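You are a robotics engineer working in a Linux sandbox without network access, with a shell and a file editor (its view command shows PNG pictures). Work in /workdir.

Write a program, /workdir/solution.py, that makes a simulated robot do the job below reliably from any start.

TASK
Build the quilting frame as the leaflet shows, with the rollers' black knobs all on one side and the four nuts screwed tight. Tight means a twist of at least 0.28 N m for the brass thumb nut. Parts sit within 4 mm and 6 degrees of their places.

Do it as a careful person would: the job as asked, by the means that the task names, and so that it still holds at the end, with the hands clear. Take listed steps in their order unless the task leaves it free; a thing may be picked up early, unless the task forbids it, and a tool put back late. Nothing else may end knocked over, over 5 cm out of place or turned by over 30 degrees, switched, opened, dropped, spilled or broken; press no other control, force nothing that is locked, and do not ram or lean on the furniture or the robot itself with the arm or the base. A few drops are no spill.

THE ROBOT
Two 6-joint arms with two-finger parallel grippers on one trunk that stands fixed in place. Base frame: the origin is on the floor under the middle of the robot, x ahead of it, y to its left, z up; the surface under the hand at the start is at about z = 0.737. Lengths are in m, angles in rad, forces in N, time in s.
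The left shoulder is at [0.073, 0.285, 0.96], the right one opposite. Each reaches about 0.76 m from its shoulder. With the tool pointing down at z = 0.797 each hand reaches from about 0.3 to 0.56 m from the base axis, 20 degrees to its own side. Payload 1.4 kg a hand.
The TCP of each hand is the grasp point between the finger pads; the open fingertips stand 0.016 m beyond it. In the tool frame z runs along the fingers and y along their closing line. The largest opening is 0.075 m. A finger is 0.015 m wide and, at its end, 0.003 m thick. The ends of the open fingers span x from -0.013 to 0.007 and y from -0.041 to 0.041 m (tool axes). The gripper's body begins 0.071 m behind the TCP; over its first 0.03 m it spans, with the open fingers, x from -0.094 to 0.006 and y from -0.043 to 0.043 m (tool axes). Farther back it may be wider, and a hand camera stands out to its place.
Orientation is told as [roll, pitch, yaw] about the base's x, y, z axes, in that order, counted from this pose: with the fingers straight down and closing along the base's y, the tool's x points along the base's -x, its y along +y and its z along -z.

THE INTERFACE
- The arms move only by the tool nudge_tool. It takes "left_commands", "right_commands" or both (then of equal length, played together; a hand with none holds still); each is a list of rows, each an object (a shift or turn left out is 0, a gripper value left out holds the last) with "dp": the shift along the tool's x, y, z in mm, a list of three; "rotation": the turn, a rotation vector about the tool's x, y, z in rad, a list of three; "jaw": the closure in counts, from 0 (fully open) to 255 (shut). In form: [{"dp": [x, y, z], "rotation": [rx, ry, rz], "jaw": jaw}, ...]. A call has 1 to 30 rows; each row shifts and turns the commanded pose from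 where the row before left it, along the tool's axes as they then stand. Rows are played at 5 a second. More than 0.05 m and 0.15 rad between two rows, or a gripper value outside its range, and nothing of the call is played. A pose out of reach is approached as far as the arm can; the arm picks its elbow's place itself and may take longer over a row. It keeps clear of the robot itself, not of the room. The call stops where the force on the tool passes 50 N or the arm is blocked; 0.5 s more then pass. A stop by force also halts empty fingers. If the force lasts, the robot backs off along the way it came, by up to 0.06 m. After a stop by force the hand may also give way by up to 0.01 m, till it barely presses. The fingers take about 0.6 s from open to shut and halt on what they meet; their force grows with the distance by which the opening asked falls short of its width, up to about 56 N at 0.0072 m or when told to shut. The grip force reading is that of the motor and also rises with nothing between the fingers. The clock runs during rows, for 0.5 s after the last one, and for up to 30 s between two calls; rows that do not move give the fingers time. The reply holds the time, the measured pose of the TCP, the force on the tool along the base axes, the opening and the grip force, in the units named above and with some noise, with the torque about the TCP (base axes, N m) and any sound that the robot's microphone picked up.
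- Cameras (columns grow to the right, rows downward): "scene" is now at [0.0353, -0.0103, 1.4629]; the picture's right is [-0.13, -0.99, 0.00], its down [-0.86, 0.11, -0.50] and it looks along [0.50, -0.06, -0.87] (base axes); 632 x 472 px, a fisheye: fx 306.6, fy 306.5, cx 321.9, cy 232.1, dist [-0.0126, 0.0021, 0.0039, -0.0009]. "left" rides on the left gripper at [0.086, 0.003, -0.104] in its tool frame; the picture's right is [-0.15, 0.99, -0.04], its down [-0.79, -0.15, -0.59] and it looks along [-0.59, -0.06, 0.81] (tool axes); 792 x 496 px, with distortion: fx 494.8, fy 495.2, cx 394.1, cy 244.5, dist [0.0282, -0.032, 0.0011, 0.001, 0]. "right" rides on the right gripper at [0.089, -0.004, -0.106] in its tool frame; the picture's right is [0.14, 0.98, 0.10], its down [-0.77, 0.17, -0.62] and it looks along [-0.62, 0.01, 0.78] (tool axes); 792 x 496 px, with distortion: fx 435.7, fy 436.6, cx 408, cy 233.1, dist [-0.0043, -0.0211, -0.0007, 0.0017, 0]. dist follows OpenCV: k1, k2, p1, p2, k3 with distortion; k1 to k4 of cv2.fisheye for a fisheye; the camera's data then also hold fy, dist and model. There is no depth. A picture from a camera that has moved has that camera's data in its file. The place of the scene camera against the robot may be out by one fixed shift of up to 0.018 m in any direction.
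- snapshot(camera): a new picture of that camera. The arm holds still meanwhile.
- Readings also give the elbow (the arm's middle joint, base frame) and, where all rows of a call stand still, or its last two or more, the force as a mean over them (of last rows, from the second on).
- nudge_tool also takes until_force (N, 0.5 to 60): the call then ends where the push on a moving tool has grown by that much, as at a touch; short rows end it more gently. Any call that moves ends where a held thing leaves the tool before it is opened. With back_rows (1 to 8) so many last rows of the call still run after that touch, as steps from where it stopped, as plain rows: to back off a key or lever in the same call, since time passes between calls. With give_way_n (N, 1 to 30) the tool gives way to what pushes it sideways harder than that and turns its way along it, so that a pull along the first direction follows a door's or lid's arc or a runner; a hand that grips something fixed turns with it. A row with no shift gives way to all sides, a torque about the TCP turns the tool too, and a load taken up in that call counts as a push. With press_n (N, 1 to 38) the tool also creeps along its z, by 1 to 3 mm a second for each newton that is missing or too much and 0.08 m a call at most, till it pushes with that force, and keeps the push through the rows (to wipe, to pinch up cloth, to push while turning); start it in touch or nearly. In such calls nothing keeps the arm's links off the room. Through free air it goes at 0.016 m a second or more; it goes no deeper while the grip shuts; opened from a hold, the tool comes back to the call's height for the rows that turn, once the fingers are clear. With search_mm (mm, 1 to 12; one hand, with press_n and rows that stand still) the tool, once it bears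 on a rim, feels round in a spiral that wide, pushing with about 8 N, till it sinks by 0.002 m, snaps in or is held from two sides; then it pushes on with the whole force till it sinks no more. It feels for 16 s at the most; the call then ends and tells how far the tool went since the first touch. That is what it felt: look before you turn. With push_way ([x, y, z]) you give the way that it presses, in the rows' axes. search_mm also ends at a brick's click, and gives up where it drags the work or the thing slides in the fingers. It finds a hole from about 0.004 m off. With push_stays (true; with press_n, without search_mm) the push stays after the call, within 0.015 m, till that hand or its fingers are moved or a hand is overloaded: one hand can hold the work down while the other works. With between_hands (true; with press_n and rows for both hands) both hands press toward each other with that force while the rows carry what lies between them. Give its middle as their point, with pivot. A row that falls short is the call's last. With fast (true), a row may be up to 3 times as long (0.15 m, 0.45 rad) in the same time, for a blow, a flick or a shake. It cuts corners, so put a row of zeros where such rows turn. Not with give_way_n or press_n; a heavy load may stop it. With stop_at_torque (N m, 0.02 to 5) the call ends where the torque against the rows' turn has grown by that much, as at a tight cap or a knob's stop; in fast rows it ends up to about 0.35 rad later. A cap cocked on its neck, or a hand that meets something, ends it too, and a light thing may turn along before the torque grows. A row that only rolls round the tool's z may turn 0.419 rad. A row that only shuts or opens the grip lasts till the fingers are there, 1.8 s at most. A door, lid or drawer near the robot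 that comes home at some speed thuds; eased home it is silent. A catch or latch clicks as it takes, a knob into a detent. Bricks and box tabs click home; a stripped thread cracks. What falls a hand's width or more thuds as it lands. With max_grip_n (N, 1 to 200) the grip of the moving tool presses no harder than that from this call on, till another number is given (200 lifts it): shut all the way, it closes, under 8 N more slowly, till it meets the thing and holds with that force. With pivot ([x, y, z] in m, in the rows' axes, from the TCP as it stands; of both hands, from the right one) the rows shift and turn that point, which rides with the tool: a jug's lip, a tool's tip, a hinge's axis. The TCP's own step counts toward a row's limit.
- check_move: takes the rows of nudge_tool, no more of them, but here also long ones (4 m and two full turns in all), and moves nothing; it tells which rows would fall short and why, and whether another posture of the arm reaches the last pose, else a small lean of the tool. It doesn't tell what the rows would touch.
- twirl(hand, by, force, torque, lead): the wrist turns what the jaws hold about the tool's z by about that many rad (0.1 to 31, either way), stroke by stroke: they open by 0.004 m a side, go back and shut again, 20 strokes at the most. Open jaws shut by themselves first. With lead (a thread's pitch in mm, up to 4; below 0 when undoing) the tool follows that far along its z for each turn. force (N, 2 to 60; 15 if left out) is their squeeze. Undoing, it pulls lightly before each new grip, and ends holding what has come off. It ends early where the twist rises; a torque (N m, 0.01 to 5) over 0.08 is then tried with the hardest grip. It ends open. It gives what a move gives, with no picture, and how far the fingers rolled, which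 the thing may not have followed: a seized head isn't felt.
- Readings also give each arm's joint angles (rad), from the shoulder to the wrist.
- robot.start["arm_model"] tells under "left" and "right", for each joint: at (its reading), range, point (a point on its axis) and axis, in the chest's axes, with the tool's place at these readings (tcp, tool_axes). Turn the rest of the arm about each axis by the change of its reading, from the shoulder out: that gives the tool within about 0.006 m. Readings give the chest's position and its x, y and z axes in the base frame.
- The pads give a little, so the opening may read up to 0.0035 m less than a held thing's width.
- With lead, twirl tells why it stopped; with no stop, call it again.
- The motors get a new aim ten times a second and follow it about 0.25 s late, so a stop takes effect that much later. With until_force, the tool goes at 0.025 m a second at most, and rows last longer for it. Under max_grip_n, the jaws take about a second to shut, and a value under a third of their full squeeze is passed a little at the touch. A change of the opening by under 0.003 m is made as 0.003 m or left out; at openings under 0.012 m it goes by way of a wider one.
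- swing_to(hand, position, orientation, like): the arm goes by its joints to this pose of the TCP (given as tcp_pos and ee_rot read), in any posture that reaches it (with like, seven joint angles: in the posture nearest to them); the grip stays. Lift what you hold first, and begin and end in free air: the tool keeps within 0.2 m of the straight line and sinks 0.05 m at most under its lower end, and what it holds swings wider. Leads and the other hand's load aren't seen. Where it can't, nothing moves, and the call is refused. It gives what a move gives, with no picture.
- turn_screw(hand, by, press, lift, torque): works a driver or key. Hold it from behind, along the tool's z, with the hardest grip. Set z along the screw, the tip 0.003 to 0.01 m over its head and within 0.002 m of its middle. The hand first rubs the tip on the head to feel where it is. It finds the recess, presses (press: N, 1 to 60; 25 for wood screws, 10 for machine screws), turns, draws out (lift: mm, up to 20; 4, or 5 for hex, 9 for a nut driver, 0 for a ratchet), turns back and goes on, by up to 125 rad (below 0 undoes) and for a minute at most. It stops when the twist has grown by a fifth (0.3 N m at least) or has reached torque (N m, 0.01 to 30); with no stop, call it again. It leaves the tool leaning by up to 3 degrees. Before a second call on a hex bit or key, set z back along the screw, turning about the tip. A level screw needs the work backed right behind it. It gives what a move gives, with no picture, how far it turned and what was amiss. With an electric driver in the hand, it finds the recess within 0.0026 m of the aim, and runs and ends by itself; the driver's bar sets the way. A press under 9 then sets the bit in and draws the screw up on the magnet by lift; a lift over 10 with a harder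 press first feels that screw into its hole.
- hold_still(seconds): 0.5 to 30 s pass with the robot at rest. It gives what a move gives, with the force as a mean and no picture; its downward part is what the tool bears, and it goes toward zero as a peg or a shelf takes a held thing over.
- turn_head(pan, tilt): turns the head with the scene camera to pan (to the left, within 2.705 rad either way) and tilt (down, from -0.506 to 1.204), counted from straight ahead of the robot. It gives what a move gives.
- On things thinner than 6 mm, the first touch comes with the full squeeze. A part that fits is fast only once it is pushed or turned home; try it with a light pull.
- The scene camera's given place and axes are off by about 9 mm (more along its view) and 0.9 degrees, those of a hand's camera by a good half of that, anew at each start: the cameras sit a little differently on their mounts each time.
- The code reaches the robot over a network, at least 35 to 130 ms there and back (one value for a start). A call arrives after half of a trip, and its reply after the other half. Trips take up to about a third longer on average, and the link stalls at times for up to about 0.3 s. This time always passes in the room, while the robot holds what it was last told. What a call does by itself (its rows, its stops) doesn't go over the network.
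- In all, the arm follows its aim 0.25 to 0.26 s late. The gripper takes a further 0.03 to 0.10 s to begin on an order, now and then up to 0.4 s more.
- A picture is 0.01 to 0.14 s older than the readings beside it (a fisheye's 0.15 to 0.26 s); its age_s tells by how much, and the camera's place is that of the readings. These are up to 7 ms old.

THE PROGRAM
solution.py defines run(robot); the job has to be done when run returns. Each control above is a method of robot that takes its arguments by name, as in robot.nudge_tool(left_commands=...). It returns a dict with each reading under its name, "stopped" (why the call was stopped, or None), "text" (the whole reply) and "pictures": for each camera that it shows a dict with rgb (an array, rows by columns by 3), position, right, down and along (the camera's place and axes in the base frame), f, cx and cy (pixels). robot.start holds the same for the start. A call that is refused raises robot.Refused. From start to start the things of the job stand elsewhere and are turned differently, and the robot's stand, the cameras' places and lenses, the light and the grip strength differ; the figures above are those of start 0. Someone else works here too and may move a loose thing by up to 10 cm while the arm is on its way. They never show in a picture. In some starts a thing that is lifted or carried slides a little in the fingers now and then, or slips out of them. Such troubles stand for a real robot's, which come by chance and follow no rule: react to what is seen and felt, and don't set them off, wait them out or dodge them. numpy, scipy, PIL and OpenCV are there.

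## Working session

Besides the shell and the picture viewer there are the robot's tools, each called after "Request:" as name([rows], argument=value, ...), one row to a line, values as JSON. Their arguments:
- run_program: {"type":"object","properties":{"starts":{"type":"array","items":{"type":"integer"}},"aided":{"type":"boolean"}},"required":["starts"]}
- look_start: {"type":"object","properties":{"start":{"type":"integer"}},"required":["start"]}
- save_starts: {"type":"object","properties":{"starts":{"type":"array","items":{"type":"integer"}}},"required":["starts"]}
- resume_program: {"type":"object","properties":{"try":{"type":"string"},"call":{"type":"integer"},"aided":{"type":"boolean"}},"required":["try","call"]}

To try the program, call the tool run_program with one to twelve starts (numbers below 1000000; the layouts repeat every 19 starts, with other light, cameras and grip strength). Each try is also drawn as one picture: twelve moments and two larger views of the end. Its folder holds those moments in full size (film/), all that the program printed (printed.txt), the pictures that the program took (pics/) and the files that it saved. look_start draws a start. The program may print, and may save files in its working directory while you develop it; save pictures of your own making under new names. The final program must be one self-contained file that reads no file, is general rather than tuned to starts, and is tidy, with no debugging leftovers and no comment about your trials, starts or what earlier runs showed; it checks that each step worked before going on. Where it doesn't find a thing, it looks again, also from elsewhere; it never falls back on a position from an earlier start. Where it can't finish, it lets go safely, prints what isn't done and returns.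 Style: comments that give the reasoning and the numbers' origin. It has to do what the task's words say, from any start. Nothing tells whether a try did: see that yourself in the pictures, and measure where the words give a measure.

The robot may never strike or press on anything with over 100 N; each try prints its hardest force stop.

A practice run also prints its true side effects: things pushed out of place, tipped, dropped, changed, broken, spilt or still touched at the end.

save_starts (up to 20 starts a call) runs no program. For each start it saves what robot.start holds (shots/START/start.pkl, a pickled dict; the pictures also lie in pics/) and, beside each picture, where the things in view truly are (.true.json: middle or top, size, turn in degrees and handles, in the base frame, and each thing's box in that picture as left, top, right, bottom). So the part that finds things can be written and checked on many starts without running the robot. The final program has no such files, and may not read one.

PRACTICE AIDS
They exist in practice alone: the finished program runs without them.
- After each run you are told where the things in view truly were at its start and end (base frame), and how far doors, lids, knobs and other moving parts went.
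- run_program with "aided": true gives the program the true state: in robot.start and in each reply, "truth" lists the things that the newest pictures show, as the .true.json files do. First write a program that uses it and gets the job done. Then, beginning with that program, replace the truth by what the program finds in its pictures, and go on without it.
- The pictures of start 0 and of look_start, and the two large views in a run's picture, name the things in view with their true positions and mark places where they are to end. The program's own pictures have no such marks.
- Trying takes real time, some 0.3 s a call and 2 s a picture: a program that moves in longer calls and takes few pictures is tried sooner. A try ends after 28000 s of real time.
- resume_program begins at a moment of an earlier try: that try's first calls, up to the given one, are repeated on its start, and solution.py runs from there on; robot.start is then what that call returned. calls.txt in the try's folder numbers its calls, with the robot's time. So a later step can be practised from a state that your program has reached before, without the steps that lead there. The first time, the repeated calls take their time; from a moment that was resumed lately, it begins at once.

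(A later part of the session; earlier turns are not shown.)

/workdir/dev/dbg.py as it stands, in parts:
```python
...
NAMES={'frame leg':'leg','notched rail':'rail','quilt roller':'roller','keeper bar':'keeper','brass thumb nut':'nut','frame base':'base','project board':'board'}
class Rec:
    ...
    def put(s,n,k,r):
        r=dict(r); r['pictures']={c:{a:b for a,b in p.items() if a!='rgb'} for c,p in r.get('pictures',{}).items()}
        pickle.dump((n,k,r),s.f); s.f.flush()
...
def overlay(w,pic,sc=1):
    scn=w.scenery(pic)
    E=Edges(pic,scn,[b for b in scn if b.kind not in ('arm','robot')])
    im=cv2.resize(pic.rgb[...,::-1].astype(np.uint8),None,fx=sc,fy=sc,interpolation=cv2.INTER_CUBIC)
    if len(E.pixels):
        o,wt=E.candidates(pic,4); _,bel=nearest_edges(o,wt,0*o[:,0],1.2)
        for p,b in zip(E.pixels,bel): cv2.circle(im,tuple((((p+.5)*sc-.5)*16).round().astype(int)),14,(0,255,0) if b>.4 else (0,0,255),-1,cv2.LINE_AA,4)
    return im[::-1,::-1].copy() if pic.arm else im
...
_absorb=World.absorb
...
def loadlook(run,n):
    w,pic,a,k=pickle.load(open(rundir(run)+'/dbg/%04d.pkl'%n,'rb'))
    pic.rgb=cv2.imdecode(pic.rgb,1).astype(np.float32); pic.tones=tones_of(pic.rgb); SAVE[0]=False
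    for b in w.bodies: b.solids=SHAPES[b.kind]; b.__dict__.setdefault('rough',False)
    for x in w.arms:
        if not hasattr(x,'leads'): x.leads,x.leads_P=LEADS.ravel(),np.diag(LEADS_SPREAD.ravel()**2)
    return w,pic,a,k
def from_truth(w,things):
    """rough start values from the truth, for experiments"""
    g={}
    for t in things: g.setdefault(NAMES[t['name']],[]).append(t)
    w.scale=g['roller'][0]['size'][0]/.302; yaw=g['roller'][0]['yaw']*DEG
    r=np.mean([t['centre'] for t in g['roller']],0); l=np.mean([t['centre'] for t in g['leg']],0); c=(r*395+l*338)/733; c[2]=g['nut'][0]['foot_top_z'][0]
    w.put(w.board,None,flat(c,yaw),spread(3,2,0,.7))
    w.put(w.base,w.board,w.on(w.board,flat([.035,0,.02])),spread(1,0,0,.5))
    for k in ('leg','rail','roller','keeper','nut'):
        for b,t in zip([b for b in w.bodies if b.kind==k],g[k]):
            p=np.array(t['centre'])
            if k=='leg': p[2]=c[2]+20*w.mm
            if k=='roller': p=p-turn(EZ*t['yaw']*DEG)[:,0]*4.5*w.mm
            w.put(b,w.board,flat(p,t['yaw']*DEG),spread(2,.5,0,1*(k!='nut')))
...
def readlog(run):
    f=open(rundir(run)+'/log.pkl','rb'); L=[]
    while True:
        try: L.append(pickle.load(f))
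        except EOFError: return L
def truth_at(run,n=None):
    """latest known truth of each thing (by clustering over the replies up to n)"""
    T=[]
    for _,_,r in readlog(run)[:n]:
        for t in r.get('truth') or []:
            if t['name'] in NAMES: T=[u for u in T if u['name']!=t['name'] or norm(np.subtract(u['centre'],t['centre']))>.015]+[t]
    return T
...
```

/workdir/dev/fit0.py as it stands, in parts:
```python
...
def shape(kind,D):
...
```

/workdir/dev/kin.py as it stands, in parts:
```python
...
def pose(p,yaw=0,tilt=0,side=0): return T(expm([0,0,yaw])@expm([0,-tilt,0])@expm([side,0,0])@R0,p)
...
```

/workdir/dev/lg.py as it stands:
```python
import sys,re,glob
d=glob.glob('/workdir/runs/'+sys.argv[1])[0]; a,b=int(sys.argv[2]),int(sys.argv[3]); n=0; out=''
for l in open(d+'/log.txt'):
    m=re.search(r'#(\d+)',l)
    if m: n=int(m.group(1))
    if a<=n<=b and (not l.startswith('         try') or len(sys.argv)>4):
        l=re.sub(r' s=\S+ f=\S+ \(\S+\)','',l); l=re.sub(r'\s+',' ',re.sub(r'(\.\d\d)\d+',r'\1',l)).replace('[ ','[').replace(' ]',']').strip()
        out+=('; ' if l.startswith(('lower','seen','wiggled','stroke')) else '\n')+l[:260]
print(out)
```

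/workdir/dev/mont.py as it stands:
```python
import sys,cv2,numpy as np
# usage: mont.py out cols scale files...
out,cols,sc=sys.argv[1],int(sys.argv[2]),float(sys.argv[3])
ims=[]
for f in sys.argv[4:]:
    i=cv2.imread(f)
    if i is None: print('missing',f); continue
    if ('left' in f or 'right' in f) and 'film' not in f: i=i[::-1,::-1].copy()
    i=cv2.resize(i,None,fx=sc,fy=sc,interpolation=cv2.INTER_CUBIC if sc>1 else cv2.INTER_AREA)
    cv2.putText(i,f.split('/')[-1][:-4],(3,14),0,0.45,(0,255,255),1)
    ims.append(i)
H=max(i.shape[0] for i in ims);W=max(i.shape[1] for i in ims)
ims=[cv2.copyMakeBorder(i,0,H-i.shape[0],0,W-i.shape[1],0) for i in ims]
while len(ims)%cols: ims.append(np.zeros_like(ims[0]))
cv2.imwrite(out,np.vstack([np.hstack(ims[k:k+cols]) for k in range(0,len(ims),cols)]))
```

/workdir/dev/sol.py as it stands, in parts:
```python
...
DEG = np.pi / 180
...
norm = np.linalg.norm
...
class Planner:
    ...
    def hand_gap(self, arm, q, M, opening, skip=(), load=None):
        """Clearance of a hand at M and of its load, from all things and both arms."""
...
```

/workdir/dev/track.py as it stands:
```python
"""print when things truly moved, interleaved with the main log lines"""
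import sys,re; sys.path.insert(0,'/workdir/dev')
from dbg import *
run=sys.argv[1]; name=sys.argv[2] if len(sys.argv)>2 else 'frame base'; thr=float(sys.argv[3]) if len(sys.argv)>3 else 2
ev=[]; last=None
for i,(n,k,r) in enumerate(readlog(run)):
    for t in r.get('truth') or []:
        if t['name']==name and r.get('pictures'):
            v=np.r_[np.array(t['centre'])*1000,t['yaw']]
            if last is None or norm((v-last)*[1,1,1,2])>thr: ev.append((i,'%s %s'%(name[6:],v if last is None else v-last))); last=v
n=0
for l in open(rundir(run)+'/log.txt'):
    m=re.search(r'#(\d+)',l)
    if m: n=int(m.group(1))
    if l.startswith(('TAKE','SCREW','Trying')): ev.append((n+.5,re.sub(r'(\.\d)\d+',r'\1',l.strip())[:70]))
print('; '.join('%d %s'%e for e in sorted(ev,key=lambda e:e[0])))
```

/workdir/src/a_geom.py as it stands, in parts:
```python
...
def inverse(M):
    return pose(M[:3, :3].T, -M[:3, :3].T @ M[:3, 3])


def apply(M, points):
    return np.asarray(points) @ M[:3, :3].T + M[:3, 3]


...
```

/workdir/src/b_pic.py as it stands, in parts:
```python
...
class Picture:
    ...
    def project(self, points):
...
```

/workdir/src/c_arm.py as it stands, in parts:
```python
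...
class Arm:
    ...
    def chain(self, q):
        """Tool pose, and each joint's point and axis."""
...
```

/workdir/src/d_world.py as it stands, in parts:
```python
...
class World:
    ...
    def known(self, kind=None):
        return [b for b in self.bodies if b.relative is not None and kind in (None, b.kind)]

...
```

View /workdir/pics/a.png

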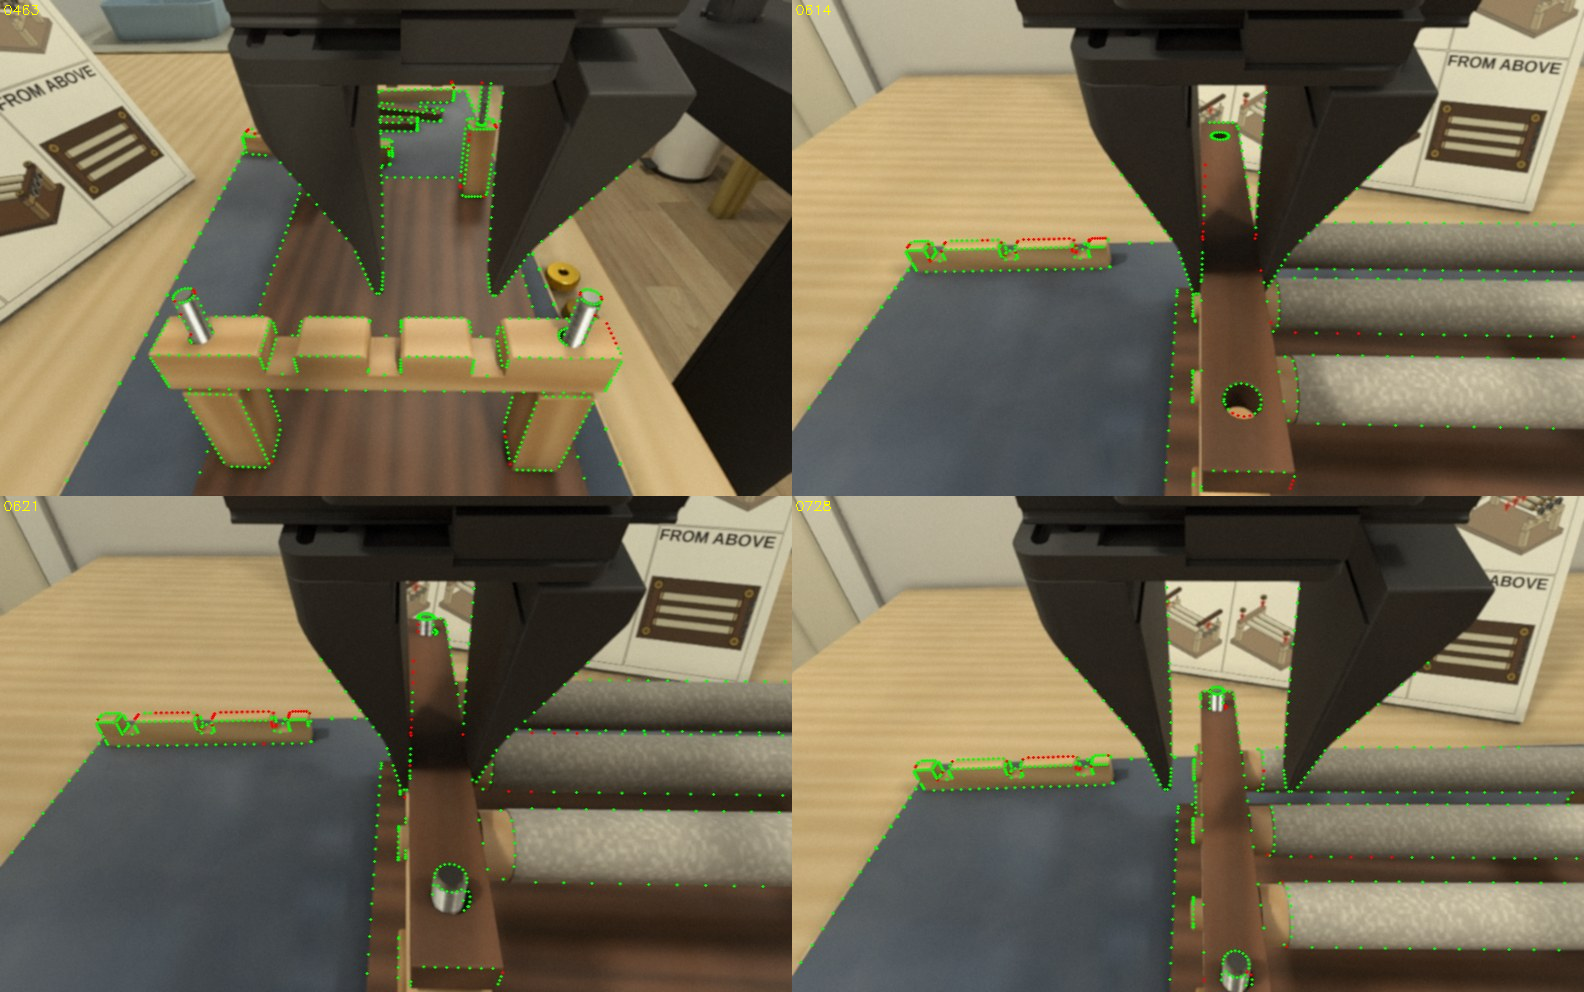

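```bash
cd /workdir && python3 dev/lg.py 023_start131 19 70 | cut -c1-170;  python3 dev/lg.py 023_start131 70 160 | cut -c1-150 | head -24; python3 dev/lg.py 023_start131 291 335 | cut -c1-170
```

```text
look #19 left cam 1.5mm 0.21deg
TAKE leg 0 right False 22.50 0.02
look #23 right cam 3.1mm 0.47deg boa0:0.87/48[1.7 0.5 -2.2][0. -0. 0.1] leg3:0.08/20
look #25 right cam 0.8mm 0.22deg leg3:0.61/25
look #31 right cam 0.8mm 0.21deg leg3:0.60/26 leg4:0.70/60 ERR[0.9 0.5 0.3] tilt 0/0.5
look #33 right cam 0.6mm 0.37deg leg4:0.72/60 ERR[-0.2 0.8 1.5] tilt 0/0.1
look #35 right cam 0.5mm 0.10deg leg4:0.71/61 ERR[-1.2 0.1 1.1] tilt 0/0.2
look #40 right cam 0.3mm 0.16deg leg4:0.71/60 ERR[-0.5 0.4 0.7] tilt 0/0.2
look #43 right cam 0.3mm 0.03deg leg4:0.71/60 ERR[1. 0.7 0.7] tilt 0/0.4; lower 7.0 15.3
look #45 right cam 0.4mm 0.14deg leg4:0.74/59[1. 0.4 0.4][-0.5 2. -0.2] ERR[2.7 1. -0.3] tilt 1/2.2; seen 15.0; wiggled 15.0; lower 4.0 15.0
look #48 right cam 0.4mm 0.07deg leg4:0.73/61 ERR[1.8 0.5 -0.3] tilt 1/0.2; seen 14.9; wiggled 14.2; lower 3.2 14.9
look #51 right cam 0.4mm 0.06deg leg4:0.66/66 ERR[3. -0.2 -0.2] tilt 1/0.0; seen 15.0; wiggled 14.3
Trying again, as a leg does not go in.
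look #54 scene cam 0.3mm 0.02deg
look #56 right cam 0.6mm 0.19deg leg4:0.76/79[3.8 0.1 -4.1][-0.2 0.9 -0.2] ERR[0.1 1.2 1.2] tilt 1/1.1
look #58 right cam 0.7mm 0.06deg leg4:0.68/83 ERR[0.3 0.8 1.3] tilt 0/0.2
look #60 right cam 0.3mm 0.13deg leg4:0.69/87 ERR[-1.8 0. 1.4] tilt 0/0.2
look #62 right cam 0.2mm 0.09deg leg4:0.70/81 ERR[-0.1 0.9 1.3] tilt 0/0.2; lower 7.7 8.1; lower -2.9 0.7
look #65 right cam 0.4mm 0.24deg leg4:0.72/52[3.3 -0.1 -4.6][0.1 14.1 -0.5] ERR[6.9 1.8 1.9] tilt 0/14.2; seen 3.8; wiggled 1.1
look #70 right cam 1.1mm 0.21deg bas1:0.88/50[-0.3 -1.1 -0.][-0. -0. -0.3]
sits [0.2 0.1 -0.7 1.1 -2.5 -4.4] 0.72
TAKE leg 0 left True 37.50 0.02

look #70 right cam 1.1mm 0.21deg bas1:0.88/50[-0.3 -1.1 -0.][-0. -0. -0.3]
sits [0.2 0.1 -0.7 1.1 -2.5 -4.4] 0.72
TAKE leg 0 left True 37.50 0.02
look #75 left cam 2.5mm 0.50deg boa0:0.64/84
look #77 left cam 0.2mm 0.04deg boa0:0.62/69
look #86 left cam 0.8mm 0.23deg leg4:0.75/62 ERR[0.4 1.5 0.3] tilt 1/1.5
look #88 left cam 0.4mm 0.14deg leg4:0.74/63[1.4 -0. -3.8][0.2 6.9 0.3] ERR[2.3 5.4 1.7] tilt 0/7.2
look #90 left cam 1.5mm 0.23deg leg4:0.73/60 ERR[3.4 3.5 2.5] tilt 6/1.3
look #95 left cam 0.3mm 0.06deg leg4:0.74/60 ERR[3.8 3.5 2.4] tilt 6/1.1
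look #100 left cam 0.3mm 0.04deg leg4:0.74/66 ERR[2.7 2.9 2.6] tilt 8/1.2; lower 9.3 17.7
look #106 left cam 0.7mm 0.04deg leg4:0.75/62 ERR[3.7 3.6 2.1] tilt 9/1.5; seen 18.5; wiggled 16.8; lower 5.8 18.7
look #109 left cam 0.1mm 0.06deg leg4:0.74/66 ERR[3.3 2.6 2.3] tilt 9/2.5; seen 18.9; wiggled 15.3; lower 4.3 18.7
look #112 left cam 0.4mm 0.03deg leg4:0.72/66 ERR[3.3 2.6 2.4] tilt 9/2.5; seen 18.9; wiggled 15.2; lower 4.2 19.1
look #115 left cam 0.1mm 0.03deg leg4:0.75/66 ERR[3. 2.3 2.4] tilt 10/3.0; seen 19.0; wiggled 15.1; lower 4.1 19.2
look #118 left cam 0.1mm 0.09deg leg4:0.74/67 ERR[2.8 2.9 2.5] tilt 10/2.8; seen 19.0; wiggled 15.2; lower 4.2 19.0
look #121 left cam 0.4mm 0.11deg leg4:0.75/65 ERR[3.3 3.5 2.2] tilt 10/2.6; seen 18.7; wiggled 14.5; lower 3.5 18.7
look #124 left cam 0.2mm 0.03deg leg4:0.74/65 ERR[2.7 2.9 2.3] tilt 10/2.9; seen 18.9; wiggled 14.9; lower 3.9 19.0
look #127 left cam 0.0mm 0.03deg leg4:0.75/66 ERR[3.1 2.2 2.5] tilt 10/2.8; seen 19.0; wiggled 15.3; lower 4.3 19.2
look #130 left cam 0.5mm 0.01deg leg4:0.74/66 ERR[2.7 2.4 2.3] tilt 9/2.8; seen 18.8; wiggled 15.0; lower 4.0 18.9
look #133 left cam 0.2mm 0.04deg leg4:0.75/66 ERR[3. 2.2 2.4] tilt 10/2.9; seen 18.9; wiggled 14.9; lower 3.9 19.0
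look #136 left cam 0.3mm 0.06deg leg4:0.73/66 ERR[3.1 3.5 2.3] tilt 9/2.6; seen 18.9; wiggled 14.7; lower 3.7 18.3
look #139 left cam 0.2mm 0.03deg leg4:0.74/63 ERR[3.4 3. 2.8] tilt 9/1.8; seen 18.3; wiggled 14.9; lower 3.9 18.9
look #142 left cam 0.4mm 0.01deg leg4:0.75/65 ERR[2.5 3.2 2.1] tilt 10/3.0; seen 18.7; wiggled 14.5; lower 3.5 18.5

look #291 right cam 1.1mm 0.18deg
sits [0. -0.1 0. -2.5 1.3 7.] 0.78
TAKE leg 3 right True 37.50 0.02
look #296 right cam 0.9mm 0.20deg
look #298 right cam 1.6mm 0.15deg
look #304 right cam 0.7mm 0.06deg leg5:0.79/62[1.3 0.3 -3.5][-0. 6.7 0.4] ERR[5.5 2.3 1.9] tilt 1/7.3
look #306 right cam 2.6mm 0.55deg leg5:0.78/42 ERR[0.1 -0. 3.5] tilt 7/0.7
look #308 right cam 0.6mm 0.15deg leg5:0.78/41 ERR[0.4 -0.3 3.1] tilt 7/0.7
look #310 right cam 0.7mm 0.23deg leg5:0.78/42 ERR[0.1 -0.2 3.6] tilt 6/0.6; lower 8.0 17.4
look #312 right cam 0.2mm 0.27deg leg5:0.78/43 ERR[-0.5 -0.1 2.9] tilt 7/0.5; seen 18.3; wiggled 18.2; lower 7.2 17.9
look #315 right cam 0.3mm 0.05deg leg5:0.78/49 ERR[0.1 -0. 2.9] tilt 7/0.7; seen 18.3; wiggled 18.5; lower 7.5 18.1
look #318 right cam 0.7mm 0.29deg leg5:0.78/42 ERR[-0.4 0.2 2.9] tilt 7/0.3; seen 18.3; wiggled 18.5
Trying again, as a leg does not go in.
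look #321 scene cam 0.5mm 0.03deg
look #323 right cam 0.4mm 0.11deg leg5:0.78/44 ERR[-0.6 0.7 3.7] tilt 7/0.3
look #325 right cam 0.6mm 0.06deg leg5:0.78/41 ERR[0.1 0.7 3.1] tilt 7/0.2; lower 8.5 18.0
look #327 right cam 0.2mm 0.07deg leg5:0.78/48 ERR[-0.6 0.7 3.] tilt 7/0.1; seen 18.3; wiggled 17.7; lower 6.7 17.3
look #330 right cam 1.3mm 0.32deg leg5:0.78/49 ERR[-0.2 0.1 2.9] tilt 7/0.7; seen 18.2; wiggled 18.5; lower 7.5 19.0
look #333 right cam 1.4mm 0.31deg leg5:0.79/49 ERR[-0.5 0.2 3.] tilt 7/0.2; seen 18.3; wiggled 18.0
Trying again, as a leg does not go in.
```

```bash
cd /workdir && for s in 116 121 126 128 131 132; do echo == $s; grep -E "[a-z]{3}[0-9]+:[0-9./]+\[[^]]*\]\[[^]]*\].*ERR" runs/023_start$s/log.txt | python3 -c "
import sys,re
for l in sys.stdin:
    l=re.sub(r'\s+',' ',l).replace('[ ','[').replace(' ]',']')
    for m in re.finditer(r'(leg|rai|rol|kee|nut)\d+:[\d./]+\[([^]]*)\]\[([^]]*)\]',l):
        a=[abs(float(x)) for x in (m.group(2)+' '+m.group(3)).split()]
        if max(a)>2.2: print(l.split()[1],m.group(0),l[l.index('ERR'):])
"; grep -h "left the tool" runs/023_start$s/log.txt | head -1 | cut -c1-420; done; python3 dev/track.py 023_start132
```

```text
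== 116
#67 leg4:0.82/58[2.6 -0.4 -4.][0.3 6. -0.6] ERR[1.3 0.6 1.4] tilt 0/6.7 
#69 leg4:0.78/62[-2.4 0.3 2.1][0.4 -1.7 0.6] ERR[2.5 0.9 1.2] tilt 7/1.4 
   #1036 nudge_tool: stopped in row 19 (right hand): the held thing left the tool; the commanded pose is now the measured one stopped in row 19 (right hand): the held thing left the tool; the commanded pose is now the measured one
== 121
#139 leg5:0.87/8[0.3 0. 0.][0. 0. -2.6] ERR[0.2 1.2 -0.2] tilt 0/0.3 
== 126
#71 leg4:0.80/38[-0.6 -0.5 -1.2][-1.1 11. -0.5] ERR[7.7 -0.3 -0.4] tilt 1/11.8 
#128 leg4:0.78/59[7.9 0.6 -0.7][1. 2. 1.1] ERR[5.9 0.7 -3.8] tilt 11/2.2 
#157 leg4:0.72/75[-7.8 -1. 0.8][1. -2.2 0.1] ERR[8.2 1.2 1.8] tilt 12/2.5 
#183 leg4:0.76/47[3.1 0.2 -1.1][0.1 -0.9 -0.1] ERR[7.6 0.4 0.4] tilt 8/0.9 
#232 leg4:0.69/53[2.8 0.4 -3.5][-0.4 8.3 0.6] ERR[9.3 -0.3 -0.8] tilt 6/8.2 
#235 leg4:0.78/64[1.8 -0.2 2.9][2.1 -4. 1.] ERR[9. 0.5 -1.8] tilt 16/5.8 
#270 leg4:0.69/67[-4.6 -0.7 4.3][-0.6 -3.4 -1.1] ERR[10.2 -0.3 -2.1] tilt 8/3.6 
#272 leg4:0.78/57[0.3 0.3 -3.2][0. 0.6 0.1] ERR[7.7 -0.5 -0.3] tilt 5/0.4 
#313 leg3:0.84/69[0.4 0.1 -2.5][-0.2 5.6 -0.1] ERR[2.6 -0.2 1.4] tilt 0/5.6 
#385 leg5:0.85/63[1.9 -0.5 -3.5][0.6 6.5 0.1] ERR[2.1 -0. 1.5] tilt 1/7.3 
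== 128
#71 leg5:0.80/56[1.9 0. -3.9][-0.1 5.6 -0.1] ERR[2.5 -0.7 1.4] tilt 0/5.5 
#142 leg3:0.82/72[-0.1 0. -1.5][0. 3.2 0.1] ERR[0.2 1.5 1.1] tilt 1/3.0 
== 131
#56 leg4:0.76/79[3.8 0.1 -4.1][-0.2 0.9 -0.2] ERR[0.1 1.2 1.2] tilt 1/1.1 
#65 leg4:0.72/52[3.3 -0.1 -4.6][0.1 14.1 -0.5] ERR[6.9 1.8 1.9] tilt 0/14.2 
#88 leg4:0.74/63[1.4 -0. -3.8][0.2 6.9 0.3] ERR[2.3 5.4 1.7] tilt 0/7.2 
#304 leg5:0.79/62[1.3 0.3 -3.5][-0. 6.7 0.4] ERR[5.5 2.3 1.9] tilt 1/7.3 
== 132
   #895 nudge_tool: stopped in row 22 (right hand): the held thing left the tool; the commanded pose is now the measured one stopped in row 22 (right hand): the held thing left the tool; the commanded pose is now the measured one
11 base [436.  39. 757. -96.]; 24 TAKE leg 0 left True 52.5 0.0; 50 TAKE leg 1 right True 15.0 0.0; 81 TAKE leg 2 right True 30.0 0.0; 116 TAKE leg 3 right True 15.0 0.0; 147 TAKE rail 4 left True 7.5 0.0; 173 TAKE rail 5 right True 15.0 0.0; 177 Trying again, as a rail is no longer where it was.; 183 TAKE rail 5 right True 15.0 0.0; 213 TAKE roller 6 left True 15.0 0.0; 240 TAKE roller 7 left True 15.0 0.0; 267 TAKE roller 8 left True 15.0 0.0; 296 TAKE keeper 9 right True 52.5 0.0; 332 TAKE keeper 10 right True 22.5 0.0; 359 TAKE nut 11 left True 15.0 0.0; 384 SCREW left [  10.    77.4 -112.6] 0.0; 495 TAKE nut 12 right True 15.0 0.0; 529 SCREW right [ 20.  106.1 -53.9] 0.0; 623 TAKE nut 13 left True 15.0 0.0; 660 SCREW left [  10.    77.8 -122.2] 0.0; 772 TAKE nut 14 right True 15.0 0.0; 805 SCREW right [ 10.  137.9 -62.1] 0.0; 895 Trying again, as the right arm stopped: stopped in row 22 (right hand); 900 SCREW right [ 10.  137.7 -62.3] 0.0
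```

```bash
cd /workdir && cat > /tmp/z.py <<'E'
import sys; sys.path.insert(0,'/workdir/dev')
from dbg import *
import dbg
ims=[]
for run,n in (('023_start131',304),('023_start128',71),('023_start126',313),('023_start116',67),('023_start131',86)):
    w,pic,a,k=loadlook(run,n); dbg._absorb(w,pic); b=pic.arm.held
    px=pic.size-1-pic.project(apply(b.pose,np.array([[0,0,-22],[0,0,122]])*w.mm)); sc=2.2
    im=overlay(w,pic,sc); c=int(px[:,0].mean()*sc); ims.append(im[100:,c-150:c+150]); print(b.match,w.scale,[t['size'] for t in truth_at(run,n) if t['name'] in('frame leg','quilt roller')][::3])
cv2.imwrite('pics/a.png',np.hstack(ims))
E
python3 /tmp/z.py
```

```text
0.6821355156513258 0.9904906543087539 [[0.024, 0.024, 0.133], [0.024, 0.024, 0.133], [0.024, 0.024, 0.133], [0.024, 0.024, 0.133], [0.024, 0.024, 0.133], [0.3, 0.028, 0.028]]
0.7210773713723583 0.9421428001692451 [[0.023, 0.023, 0.126], [0.023, 0.023, 0.126], [0.023, 0.023, 0.126], [0.285, 0.026, 0.026]]
0.722807568541203 0.9494885621116318 [[0.023, 0.023, 0.127], [0.023, 0.023, 0.127], [0.023, 0.023, 0.127], [0.023, 0.023, 0.127], [0.023, 0.023, 0.127], [0.023, 0.023, 0.127], [0.287, 0.027, 0.027]]
0.7387500906855191 0.9560842905774909 [[0.023, 0.023, 0.128], [0.023, 0.023, 0.128], [0.023, 0.023, 0.128], [0.289, 0.027, 0.027]]
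0.7490527899018349 0.9941521909922123 [[0.024, 0.024, 0.133], [0.024, 0.024, 0.133], [0.024, 0.024, 0.133], [0.3, 0.028, 0.028]]
```

View /workdir/pics/a.png

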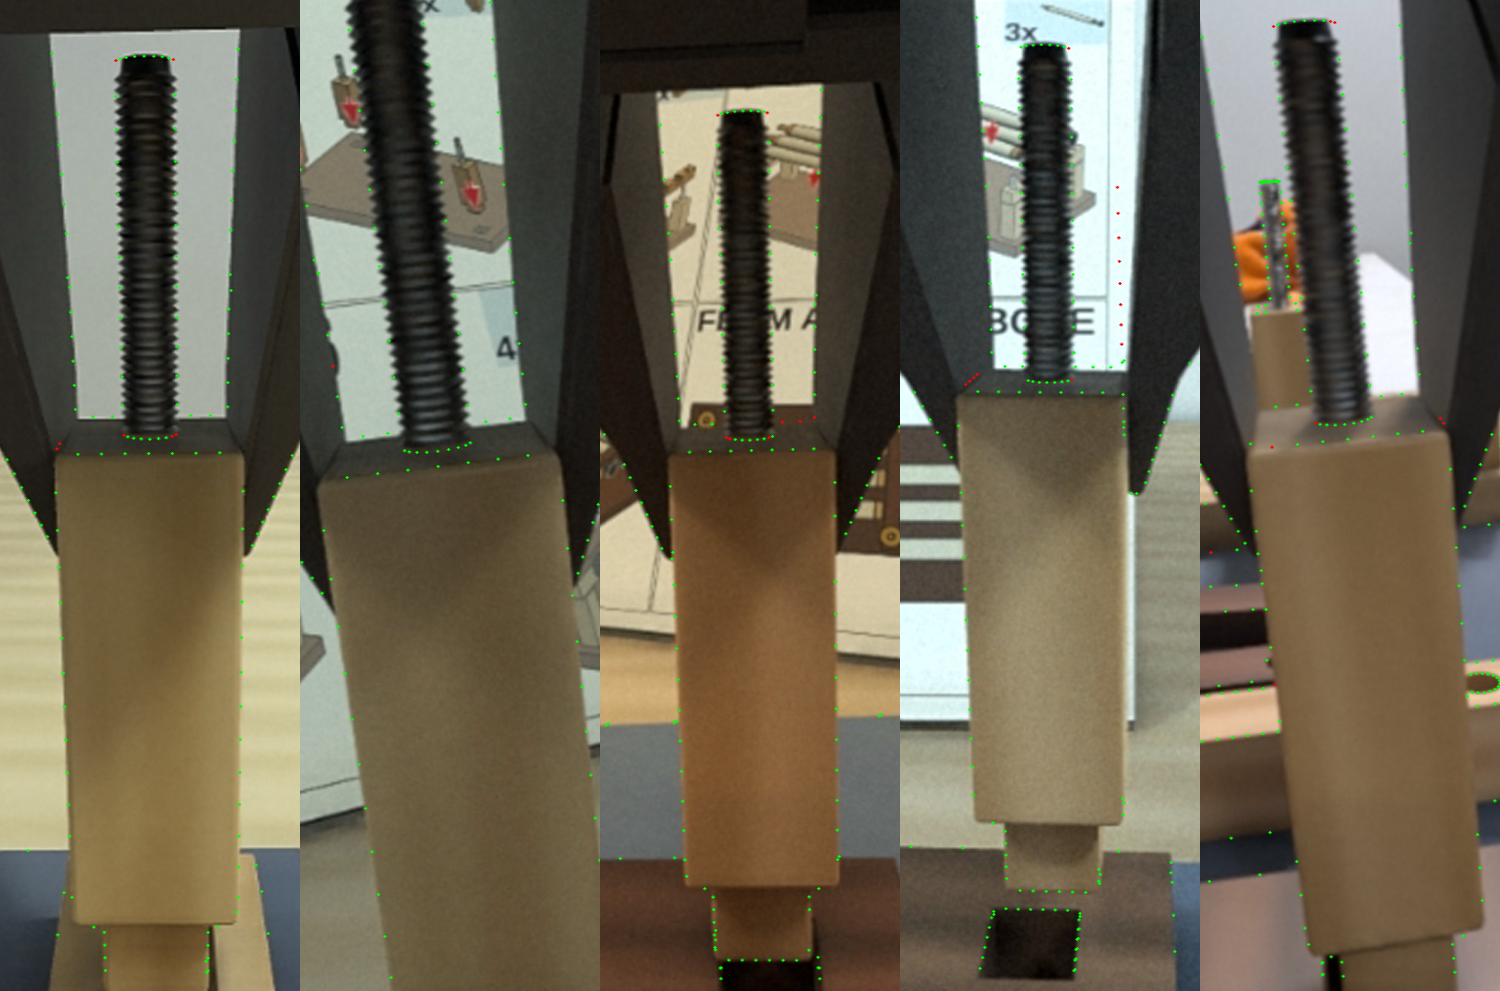

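```bash
cd /workdir && python3 - <<'E'
import sys; sys.path.insert(0,'/workdir/dev')
from dbg import *
for run,n in (('023_start116',1036),('023_start132',895)):
    L=readlog(run)
    for i in range(n-7,n+4):
        _,k,r=L[i]
        if 't' in r: print(i,r['t'],len(k.get('right_commands',[])),k.get('right_commands',[{}])[0].get('jaw'),k.get('max_grip_n'),r['right_grip_width'],r['right_grip_force'],r['right_tcp_pos'],r['right_contact_force'],r['right_moment'][2])
E
grep -h twist runs/023_start1{16,21,28,32}/log.txt | sed 's/  */ /g; s/, / /g'
```

```text
1029 2088.9 1 255 12 0.0249 14.4 [0.4336, -0.0796, 0.8909] [9.8, 4.4, 0.3] -0.12
1030 2095.1 28 None None 0.0249 9.7 [0.4416, -0.0782, 0.8881] [9.1, 6.2, 1.1] 0.18
1031 2096.0 1 112 200 0.042 0.0 [0.4414, -0.0784, 0.8878] [8.5, 5.8, 0.5] 0.12
1032 2102.4 29 None None 0.042 0.1 [0.4328, -0.0842, 0.8861] [12.3, 6.7, -0.1] -0.1
1034 2103.8 2 None None 0.042 0.0 [0.4328, -0.0806, 0.888] [6.0, 3.2, -1.7] -0.09
1035 2105.8 1 255 12 0.0249 14.3 [0.4333, -0.0802, 0.888] [7.3, 2.6, 0.6] -0.04
1036 2110.8 28 None None 0.0 25.1 [0.456, -0.0759, 0.8867] [0.3, 1.2, 0.2] -0.01
1037 2111.8 1 207 200 0.014 0.1 [0.4569, -0.0756, 0.8868] [3.3, 3.4, 1.5] -0.01
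1038 2112.6 0 None None 0.014 0.0 [0.4572, -0.0756, 0.8868] [1.0, 1.2, 0.2] -0.01
1039 2114.7 8 None None 0.014 0.0 [0.454, -0.078, 0.9241] [-13.2, -6.4, -3.9] 0.01
888 1954.0 30 None None 0.0244 6.9 [0.3494, -0.0729, 0.8861] [8.1, 5.6, -1.1] 0.23
889 1955.0 1 112 200 0.0423 0.1 [0.3494, -0.0728, 0.8861] [5.5, 5.1, -0.6] 0.07
890 1961.6 30 None None 0.0423 0.1 [0.3552, -0.0747, 0.8854] [8.2, 4.2, -0.9] -0.12
891 1962.5 1 None None 0.0423 0.0 [0.3552, -0.0744, 0.8854] [5.8, 4.6, -0.7] -0.15
893 1963.8 2 None None 0.0423 0.0 [0.3535, -0.07, 0.8848] [-2.5, -3.5, 1.3] -0.1
894 1965.9 1 255 12 0.0246 13.6 [0.353, -0.0695, 0.8847] [-4.3, -4.4, 1.0] -0.05
895 1971.2 30 None None 0.0 41.3 [0.3678, -0.0752, 0.8864] [-0.2, 0.1, -0.3] -0.09
896 1972.3 1 207 200 0.014 0.1 [0.3681, -0.0759, 0.8862] [-0.5, 0.1, -0.2] -0.09
897 1973.1 0 None None 0.014 0.0 [0.3687, -0.0767, 0.8861] [-0.9, -0.2, -0.1] -0.01
898 1975.4 8 None None 0.014 0.0 [0.3659, -0.0687, 0.9117] [1.3, -1.0, -4.3] -0.08
 twist 40 0.15 [0.0 0.07 0.15 0.15 0.24 0.32 0.4 0.25 0.24 0.43 0.47] gap 0.1
 twist 40 0.15 [0.0 0.11 0.16 0.22 0.27 0.33 0.38 0.37 0.28 0.23 0.31] gap -0.0
 twist 200 0.17 [0.0 0.32 0.45 0.55] gap -0.0
 twist 40 0.1 [0.0 0.28 0.3 0.33 0.4 0.44 0.32 0.24 0.23 0.32 0.35] gap -0.2
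 twist 200 0.12 [0.0 0.46 0.49] gap -0.1
 twist 40 0.12 [0.0 0.43 0.33 0.25 0.2 0.27 0.39 0.3 0.23 0.22 0.37] gap 0.1
 twist 200 0.12 [0.0 0.48 0.57] gap 0.1
 twist 40 0.16 [0.0 0.28 0.37 0.42 0.45] gap 0.3
 twist 40 0.12 [0.0 0.24 0.39 0.39 0.32 0.29 0.37 0.47 0.48] gap 0.1
 twist 40 0.1 [0.0 0.26 0.36 0.43 0.42] gap -0.0
 twist 40 0.14 [0.0 0.29 0.38 0.32 0.22 0.37 0.44 0.49] gap 0.4
 twist 40 0.16 [0.0 0.38 0.4 0.49 0.46] gap 0.3
 twist 40 0.17 [0.0 0.3 0.36 0.45 0.55] gap 0.1
 twist 40 0.11 [0.0 0.43 0.51] gap -0.0
 twist 40 0.11 [0.0 0.28 0.34 0.43 0.51] gap -0.7
 twist 40 0.12 [0.0 0.32 0.37 0.31 0.42 0.48] gap 0.0
 twist 40 0.13 [0.0 0.26 0.39 0.51 0.39 0.31 0.25 0.36 0.4 0.35 0.31] gap -0.4
 twist 200 0.14 [0.0 0.41 0.48] gap -0.6
 twist 40 0.13 [0.0 0.47 0.42] gap 0.1
```

```bash
cd /workdir && cat > dev/moved.py <<'E'
"""things that truly changed place between pictures while lying on the ground"""
import sys; sys.path.insert(0,'/workdir/dev')
from dbg import *
for run in sys.argv[1:]:
    L=readlog(run); seen=[]; out=[]
    for i,(n,k,r) in enumerate(L):
        for t in (r.get('truth') or []) if r.get('pictures') else []:
            if NAMES.get(t['name']) in('leg','rail','roller','keeper','nut') and t['foot_top_z'][0]<min(u['foot_top_z'][0] for u in L[0][2]['truth'] if 'nut' in u['name'])+.003:
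                if not any(u['name']==t['name'] and norm(np.subtract(u['centre'],t['centre']))<.006 for u in seen):
                    seen.append(t)
                    if i>18: out.append('#%d %s %s y%d t%d'%(i,NAMES[t['name']],t['centre'],t['yaw'],t['tilt']))
    print(run,*out)
E
python3 dev/moved.py 023_start1{16,21,26,28,31,32}; python3 dev/lg.py 023_start128 422 432 | cut -c1-170; python3 dev/lg.py 023_start128 580 603 | cut -c1-170;  python3 dev/lg.py 023_start116 755 775 | cut -c1-170; D=runs/023_start128/dbg; ls $D | grep -E "05[89].*jpg"
```

```text
023_start116 #309 keeper [0.519, -0.285, 0.753] y168 t0
023_start121
023_start126 #123 nut [0.408, 0.08, 0.758] y-73 t0 #174 nut [0.382, 0.122, 0.758] y-7 t0 #174 nut [0.387, 0.078, 0.758] y-72 t0 #174 nut [0.403, -0.055, 0.758] y-49 t0 #176 nut [0.356, 0.121, 0.751] y-6 t20 #176 nut [0.38, 0.077, 0.758] y-71 t0 #176 nut [0.391, 0.0, 0.758] y46 t0 #218 nut [0.397, -0.056, 0.758] y-47 t0 #246 nut [0.355, 0.075, 0.751] y-78 t17 #246 nut [0.373, -0.001, 0.759] y45 t1 #246 nut [0.38, -0.056, 0.758] y-49 t0 #248 rail [0.517, 0.267, 0.763] y-177 t0
023_start128 #426 nut [0.395, 0.186, 0.765] y55 t0 #752 nut [0.38, -0.069, 0.765] y116 t0
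023_start131
023_start132 #177 rail [0.39, -0.132, 0.759] y169 t0

look #422 right cam 0.3mm 0.10deg
sits [-0.4 -0.6 -0.1 1.8 -1.2 0.] 0.75
TAKE nut 11 left True 30.00 0.02
look #426 left cam 1.9mm 0.57deg leg3:0.56/37 nut16:0.00/53
Trying again, as a nut is no longer where it was.
look #428 scene cam 2.3mm 0.17deg leg2:0.56/20 leg3:0.56/21 leg4:0.41/10
look #429 scene cam 0.6mm 0.04deg leg2:0.59/20 leg3:0.56/21 leg4:0.43/10
look #432 left cam 1.8mm 0.32deg
TAKE nut 11 left True 37.50 0.02

look #580 left cam 0.8mm 0.09deg rai7:0.62/12
twist 40 0.16 [0.0, 0.38, 0.4, 0.49, 0.46] gap 0.3
TAKE nut 12 right True 37.50 0.02
look #593 right cam 1.0mm 0.28deg boa0:0.57/43 bas1:0.24/42[-2.3 4. 0.][-0. -0. -0.8] leg2:0.61/15
look #595 right cam 0.5mm 0.05deg bas1:0.71/40[-3.6 1.3 -0.][-0. -0. -0.5]
Trying again, as the hand does not get to a nut.
look #603 scene cam 0.8mm 0.05deg bas1:0.82/60[-0.7 0.5 -0.][-0. 0. -1.7] leg2:0.53/25 leg4:0.38/11
TAKE nut 12 right True 30.00 0.02

look #755 right cam 0.3mm 0.06deg rol8:0.54/32 rol9:0.65/29
twist 200 0.17 [0.0, 0.32, 0.45, 0.55] gap -0.0
TAKE nut 13 left True 15.00 0.02
look #768 left cam 1.3mm 0.28deg nut16:0.38/47
Trying again, as a nut is no longer where it was.
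look #771 scene cam 0.4mm 0.03deg leg5:0.52/21
look #772 scene cam 0.2mm 0.01deg leg3:0.65/23 leg5:0.55/21
look #775 left cam 0.4mm 0.35deg
TAKE nut 13 left True 15.00 0.02
0058.jpg
0580.jpg
0593.jpg
0595.jpg
```

```bash
cd /workdir && python3 - <<'E'
import sys; sys.path.insert(0,'/workdir/dev')
from dbg import *
import dbg
L=readlog('023_start128')
for i in range(589,603):
    _,k,r=L[i]
    if 't' in r: print(i,r['t'],len(k.get('right_commands',[])),r['right_grip_width'],r['right_tcp_pos'],r['right_ee_rot'],r['right_contact_force'])
w,pic,a,k=loadlook('023_start128',593); arm=pic.arm; P=w.builder.planner
print(P.hand_gap(arm,arm.q,arm.pose,arm.opening), apply(inverse(w.base.pose),arm.pose[:3,3])*1000, [apply(inverse(w.base.pose),b.pose[:3,3])*1000 for b in w.known('nut')], arm.q/DEG)
print(apply(inverse(w.base.pose),arm.chain(arm.q)[1])*1000)
E
D=runs/023_start128/dbg; ls runs/023_start128/film | head -3; python3 dev/mont.py pics/a.png 2 1 $D/0593.jpg $D/0595.jpg runs/023_start116/dbg/0768.jpg $D/0881.jpg
```

```text
589 1168.1 0 0.0388 [0.2414, -0.4912, 0.9923] [-0.009, 0.049, -0.782] [6.4, -5.8, 2.4]
590 1168.9 0 0.0388 [0.2414, -0.4912, 0.9923] [-0.009, 0.049, -0.782] [6.5, -4.5, 2.6]
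591 1170.6 1 0.0438 [0.2414, -0.4912, 0.9922] [-0.009, 0.049, -0.782] [6.9, -5.0, 2.7]
592 1177.4 29 0.0438 [0.3855, -0.0802, 0.8127] [-0.066, -0.639, -0.457] [-7.1, -5.6, 1.9]
594 1180.0 5 0.0438 [0.3856, -0.0751, 0.7909] [-0.057, -0.642, -0.461] [0.9, -1.3, 4.0]
596 1181.5 3 0.0436 [0.3864, -0.0732, 0.7892] [-0.056, -0.655, -0.459] [-4.8, -5.7, 9.0]
597 1182.5 2 0.0436 [0.3877, -0.0748, 0.7887] [-0.058, -0.653, -0.463] [-8.0, -6.3, 10.9]
598 1183.5 2 0.0436 [0.3879, -0.0748, 0.7887] [-0.058, -0.653, -0.464] [-11.1, -7.5, 11.4]
599 1184.5 2 0.0436 [0.3876, -0.0746, 0.7886] [-0.058, -0.652, -0.463] [-7.8, -5.7, 13.1]
600 1185.4 2 0.0436 [0.3878, -0.0749, 0.7886] [-0.059, -0.653, -0.463] [-7.6, -4.8, 12.5]
601 1187.8 9 0.0438 [0.3881, -0.0757, 0.8236] [-0.056, -0.656, -0.464] [0.1, 0.5, -4.4]
602 1194.4 29 0.0438 [0.2429, -0.4938, 0.9944] [-0.012, 0.043, -0.784] [1.0, 1.5, -4.5]
0.015450330528058288 [-125.5 -110.6   39.5] [array([-120. , -107.4,  -12.2]), array([-145.2,  -20.7,  -12.2]), array([-139.9,   31.6,  -12.3]), array([ 70.8, 124. , 106.6])] [ 43.3  30.6 107.6  31.5 125.4  67.5]
[[-445.4 -354.9  145.9]
 [-431.6 -340.5  186.8]
 [-338.7 -243.6  414.2]
 [-194.6  -93.2  271.8]
 [-158.5  -55.6  206.1]
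 [-167.2  -94.1  170.6]]
00_0s.png
01_48s.png
02_150s.png
```

View /workdir/pics/a.png

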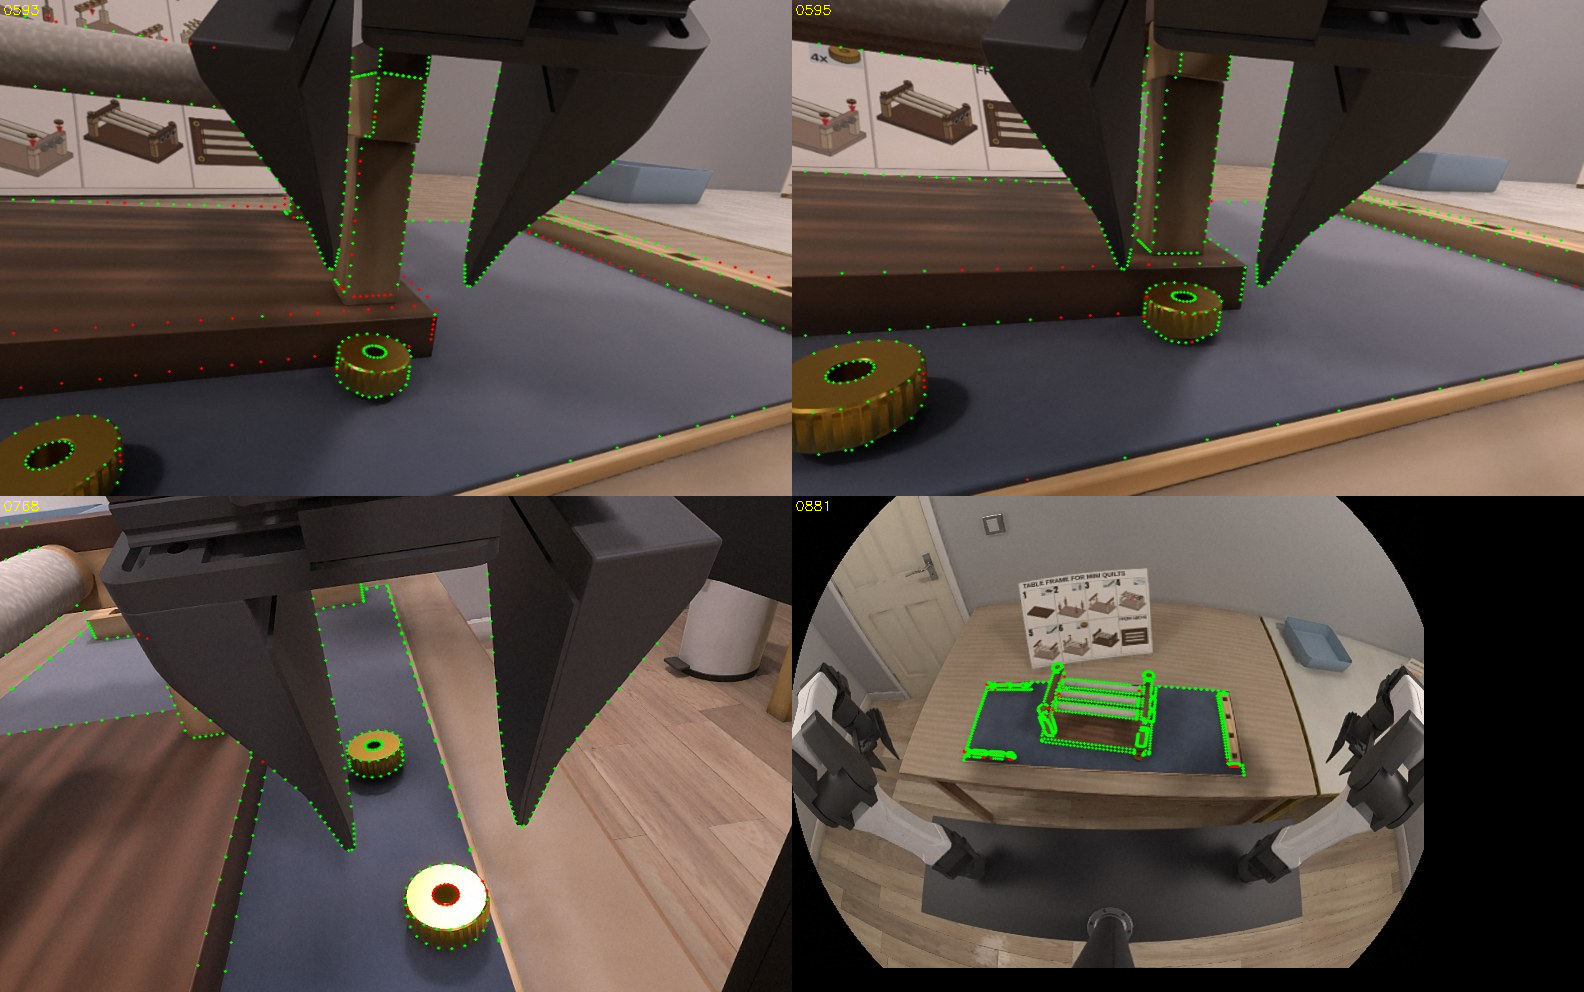

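```bash
cd /workdir && python3 -c "
import cv2
i=cv2.imread('runs/023_start126/film.png'); print(i.shape); h=i.shape[0]; cv2.imwrite('pics/a.png',i[int(h*.58):])"
```

```text
(1000, 1280, 3)
```

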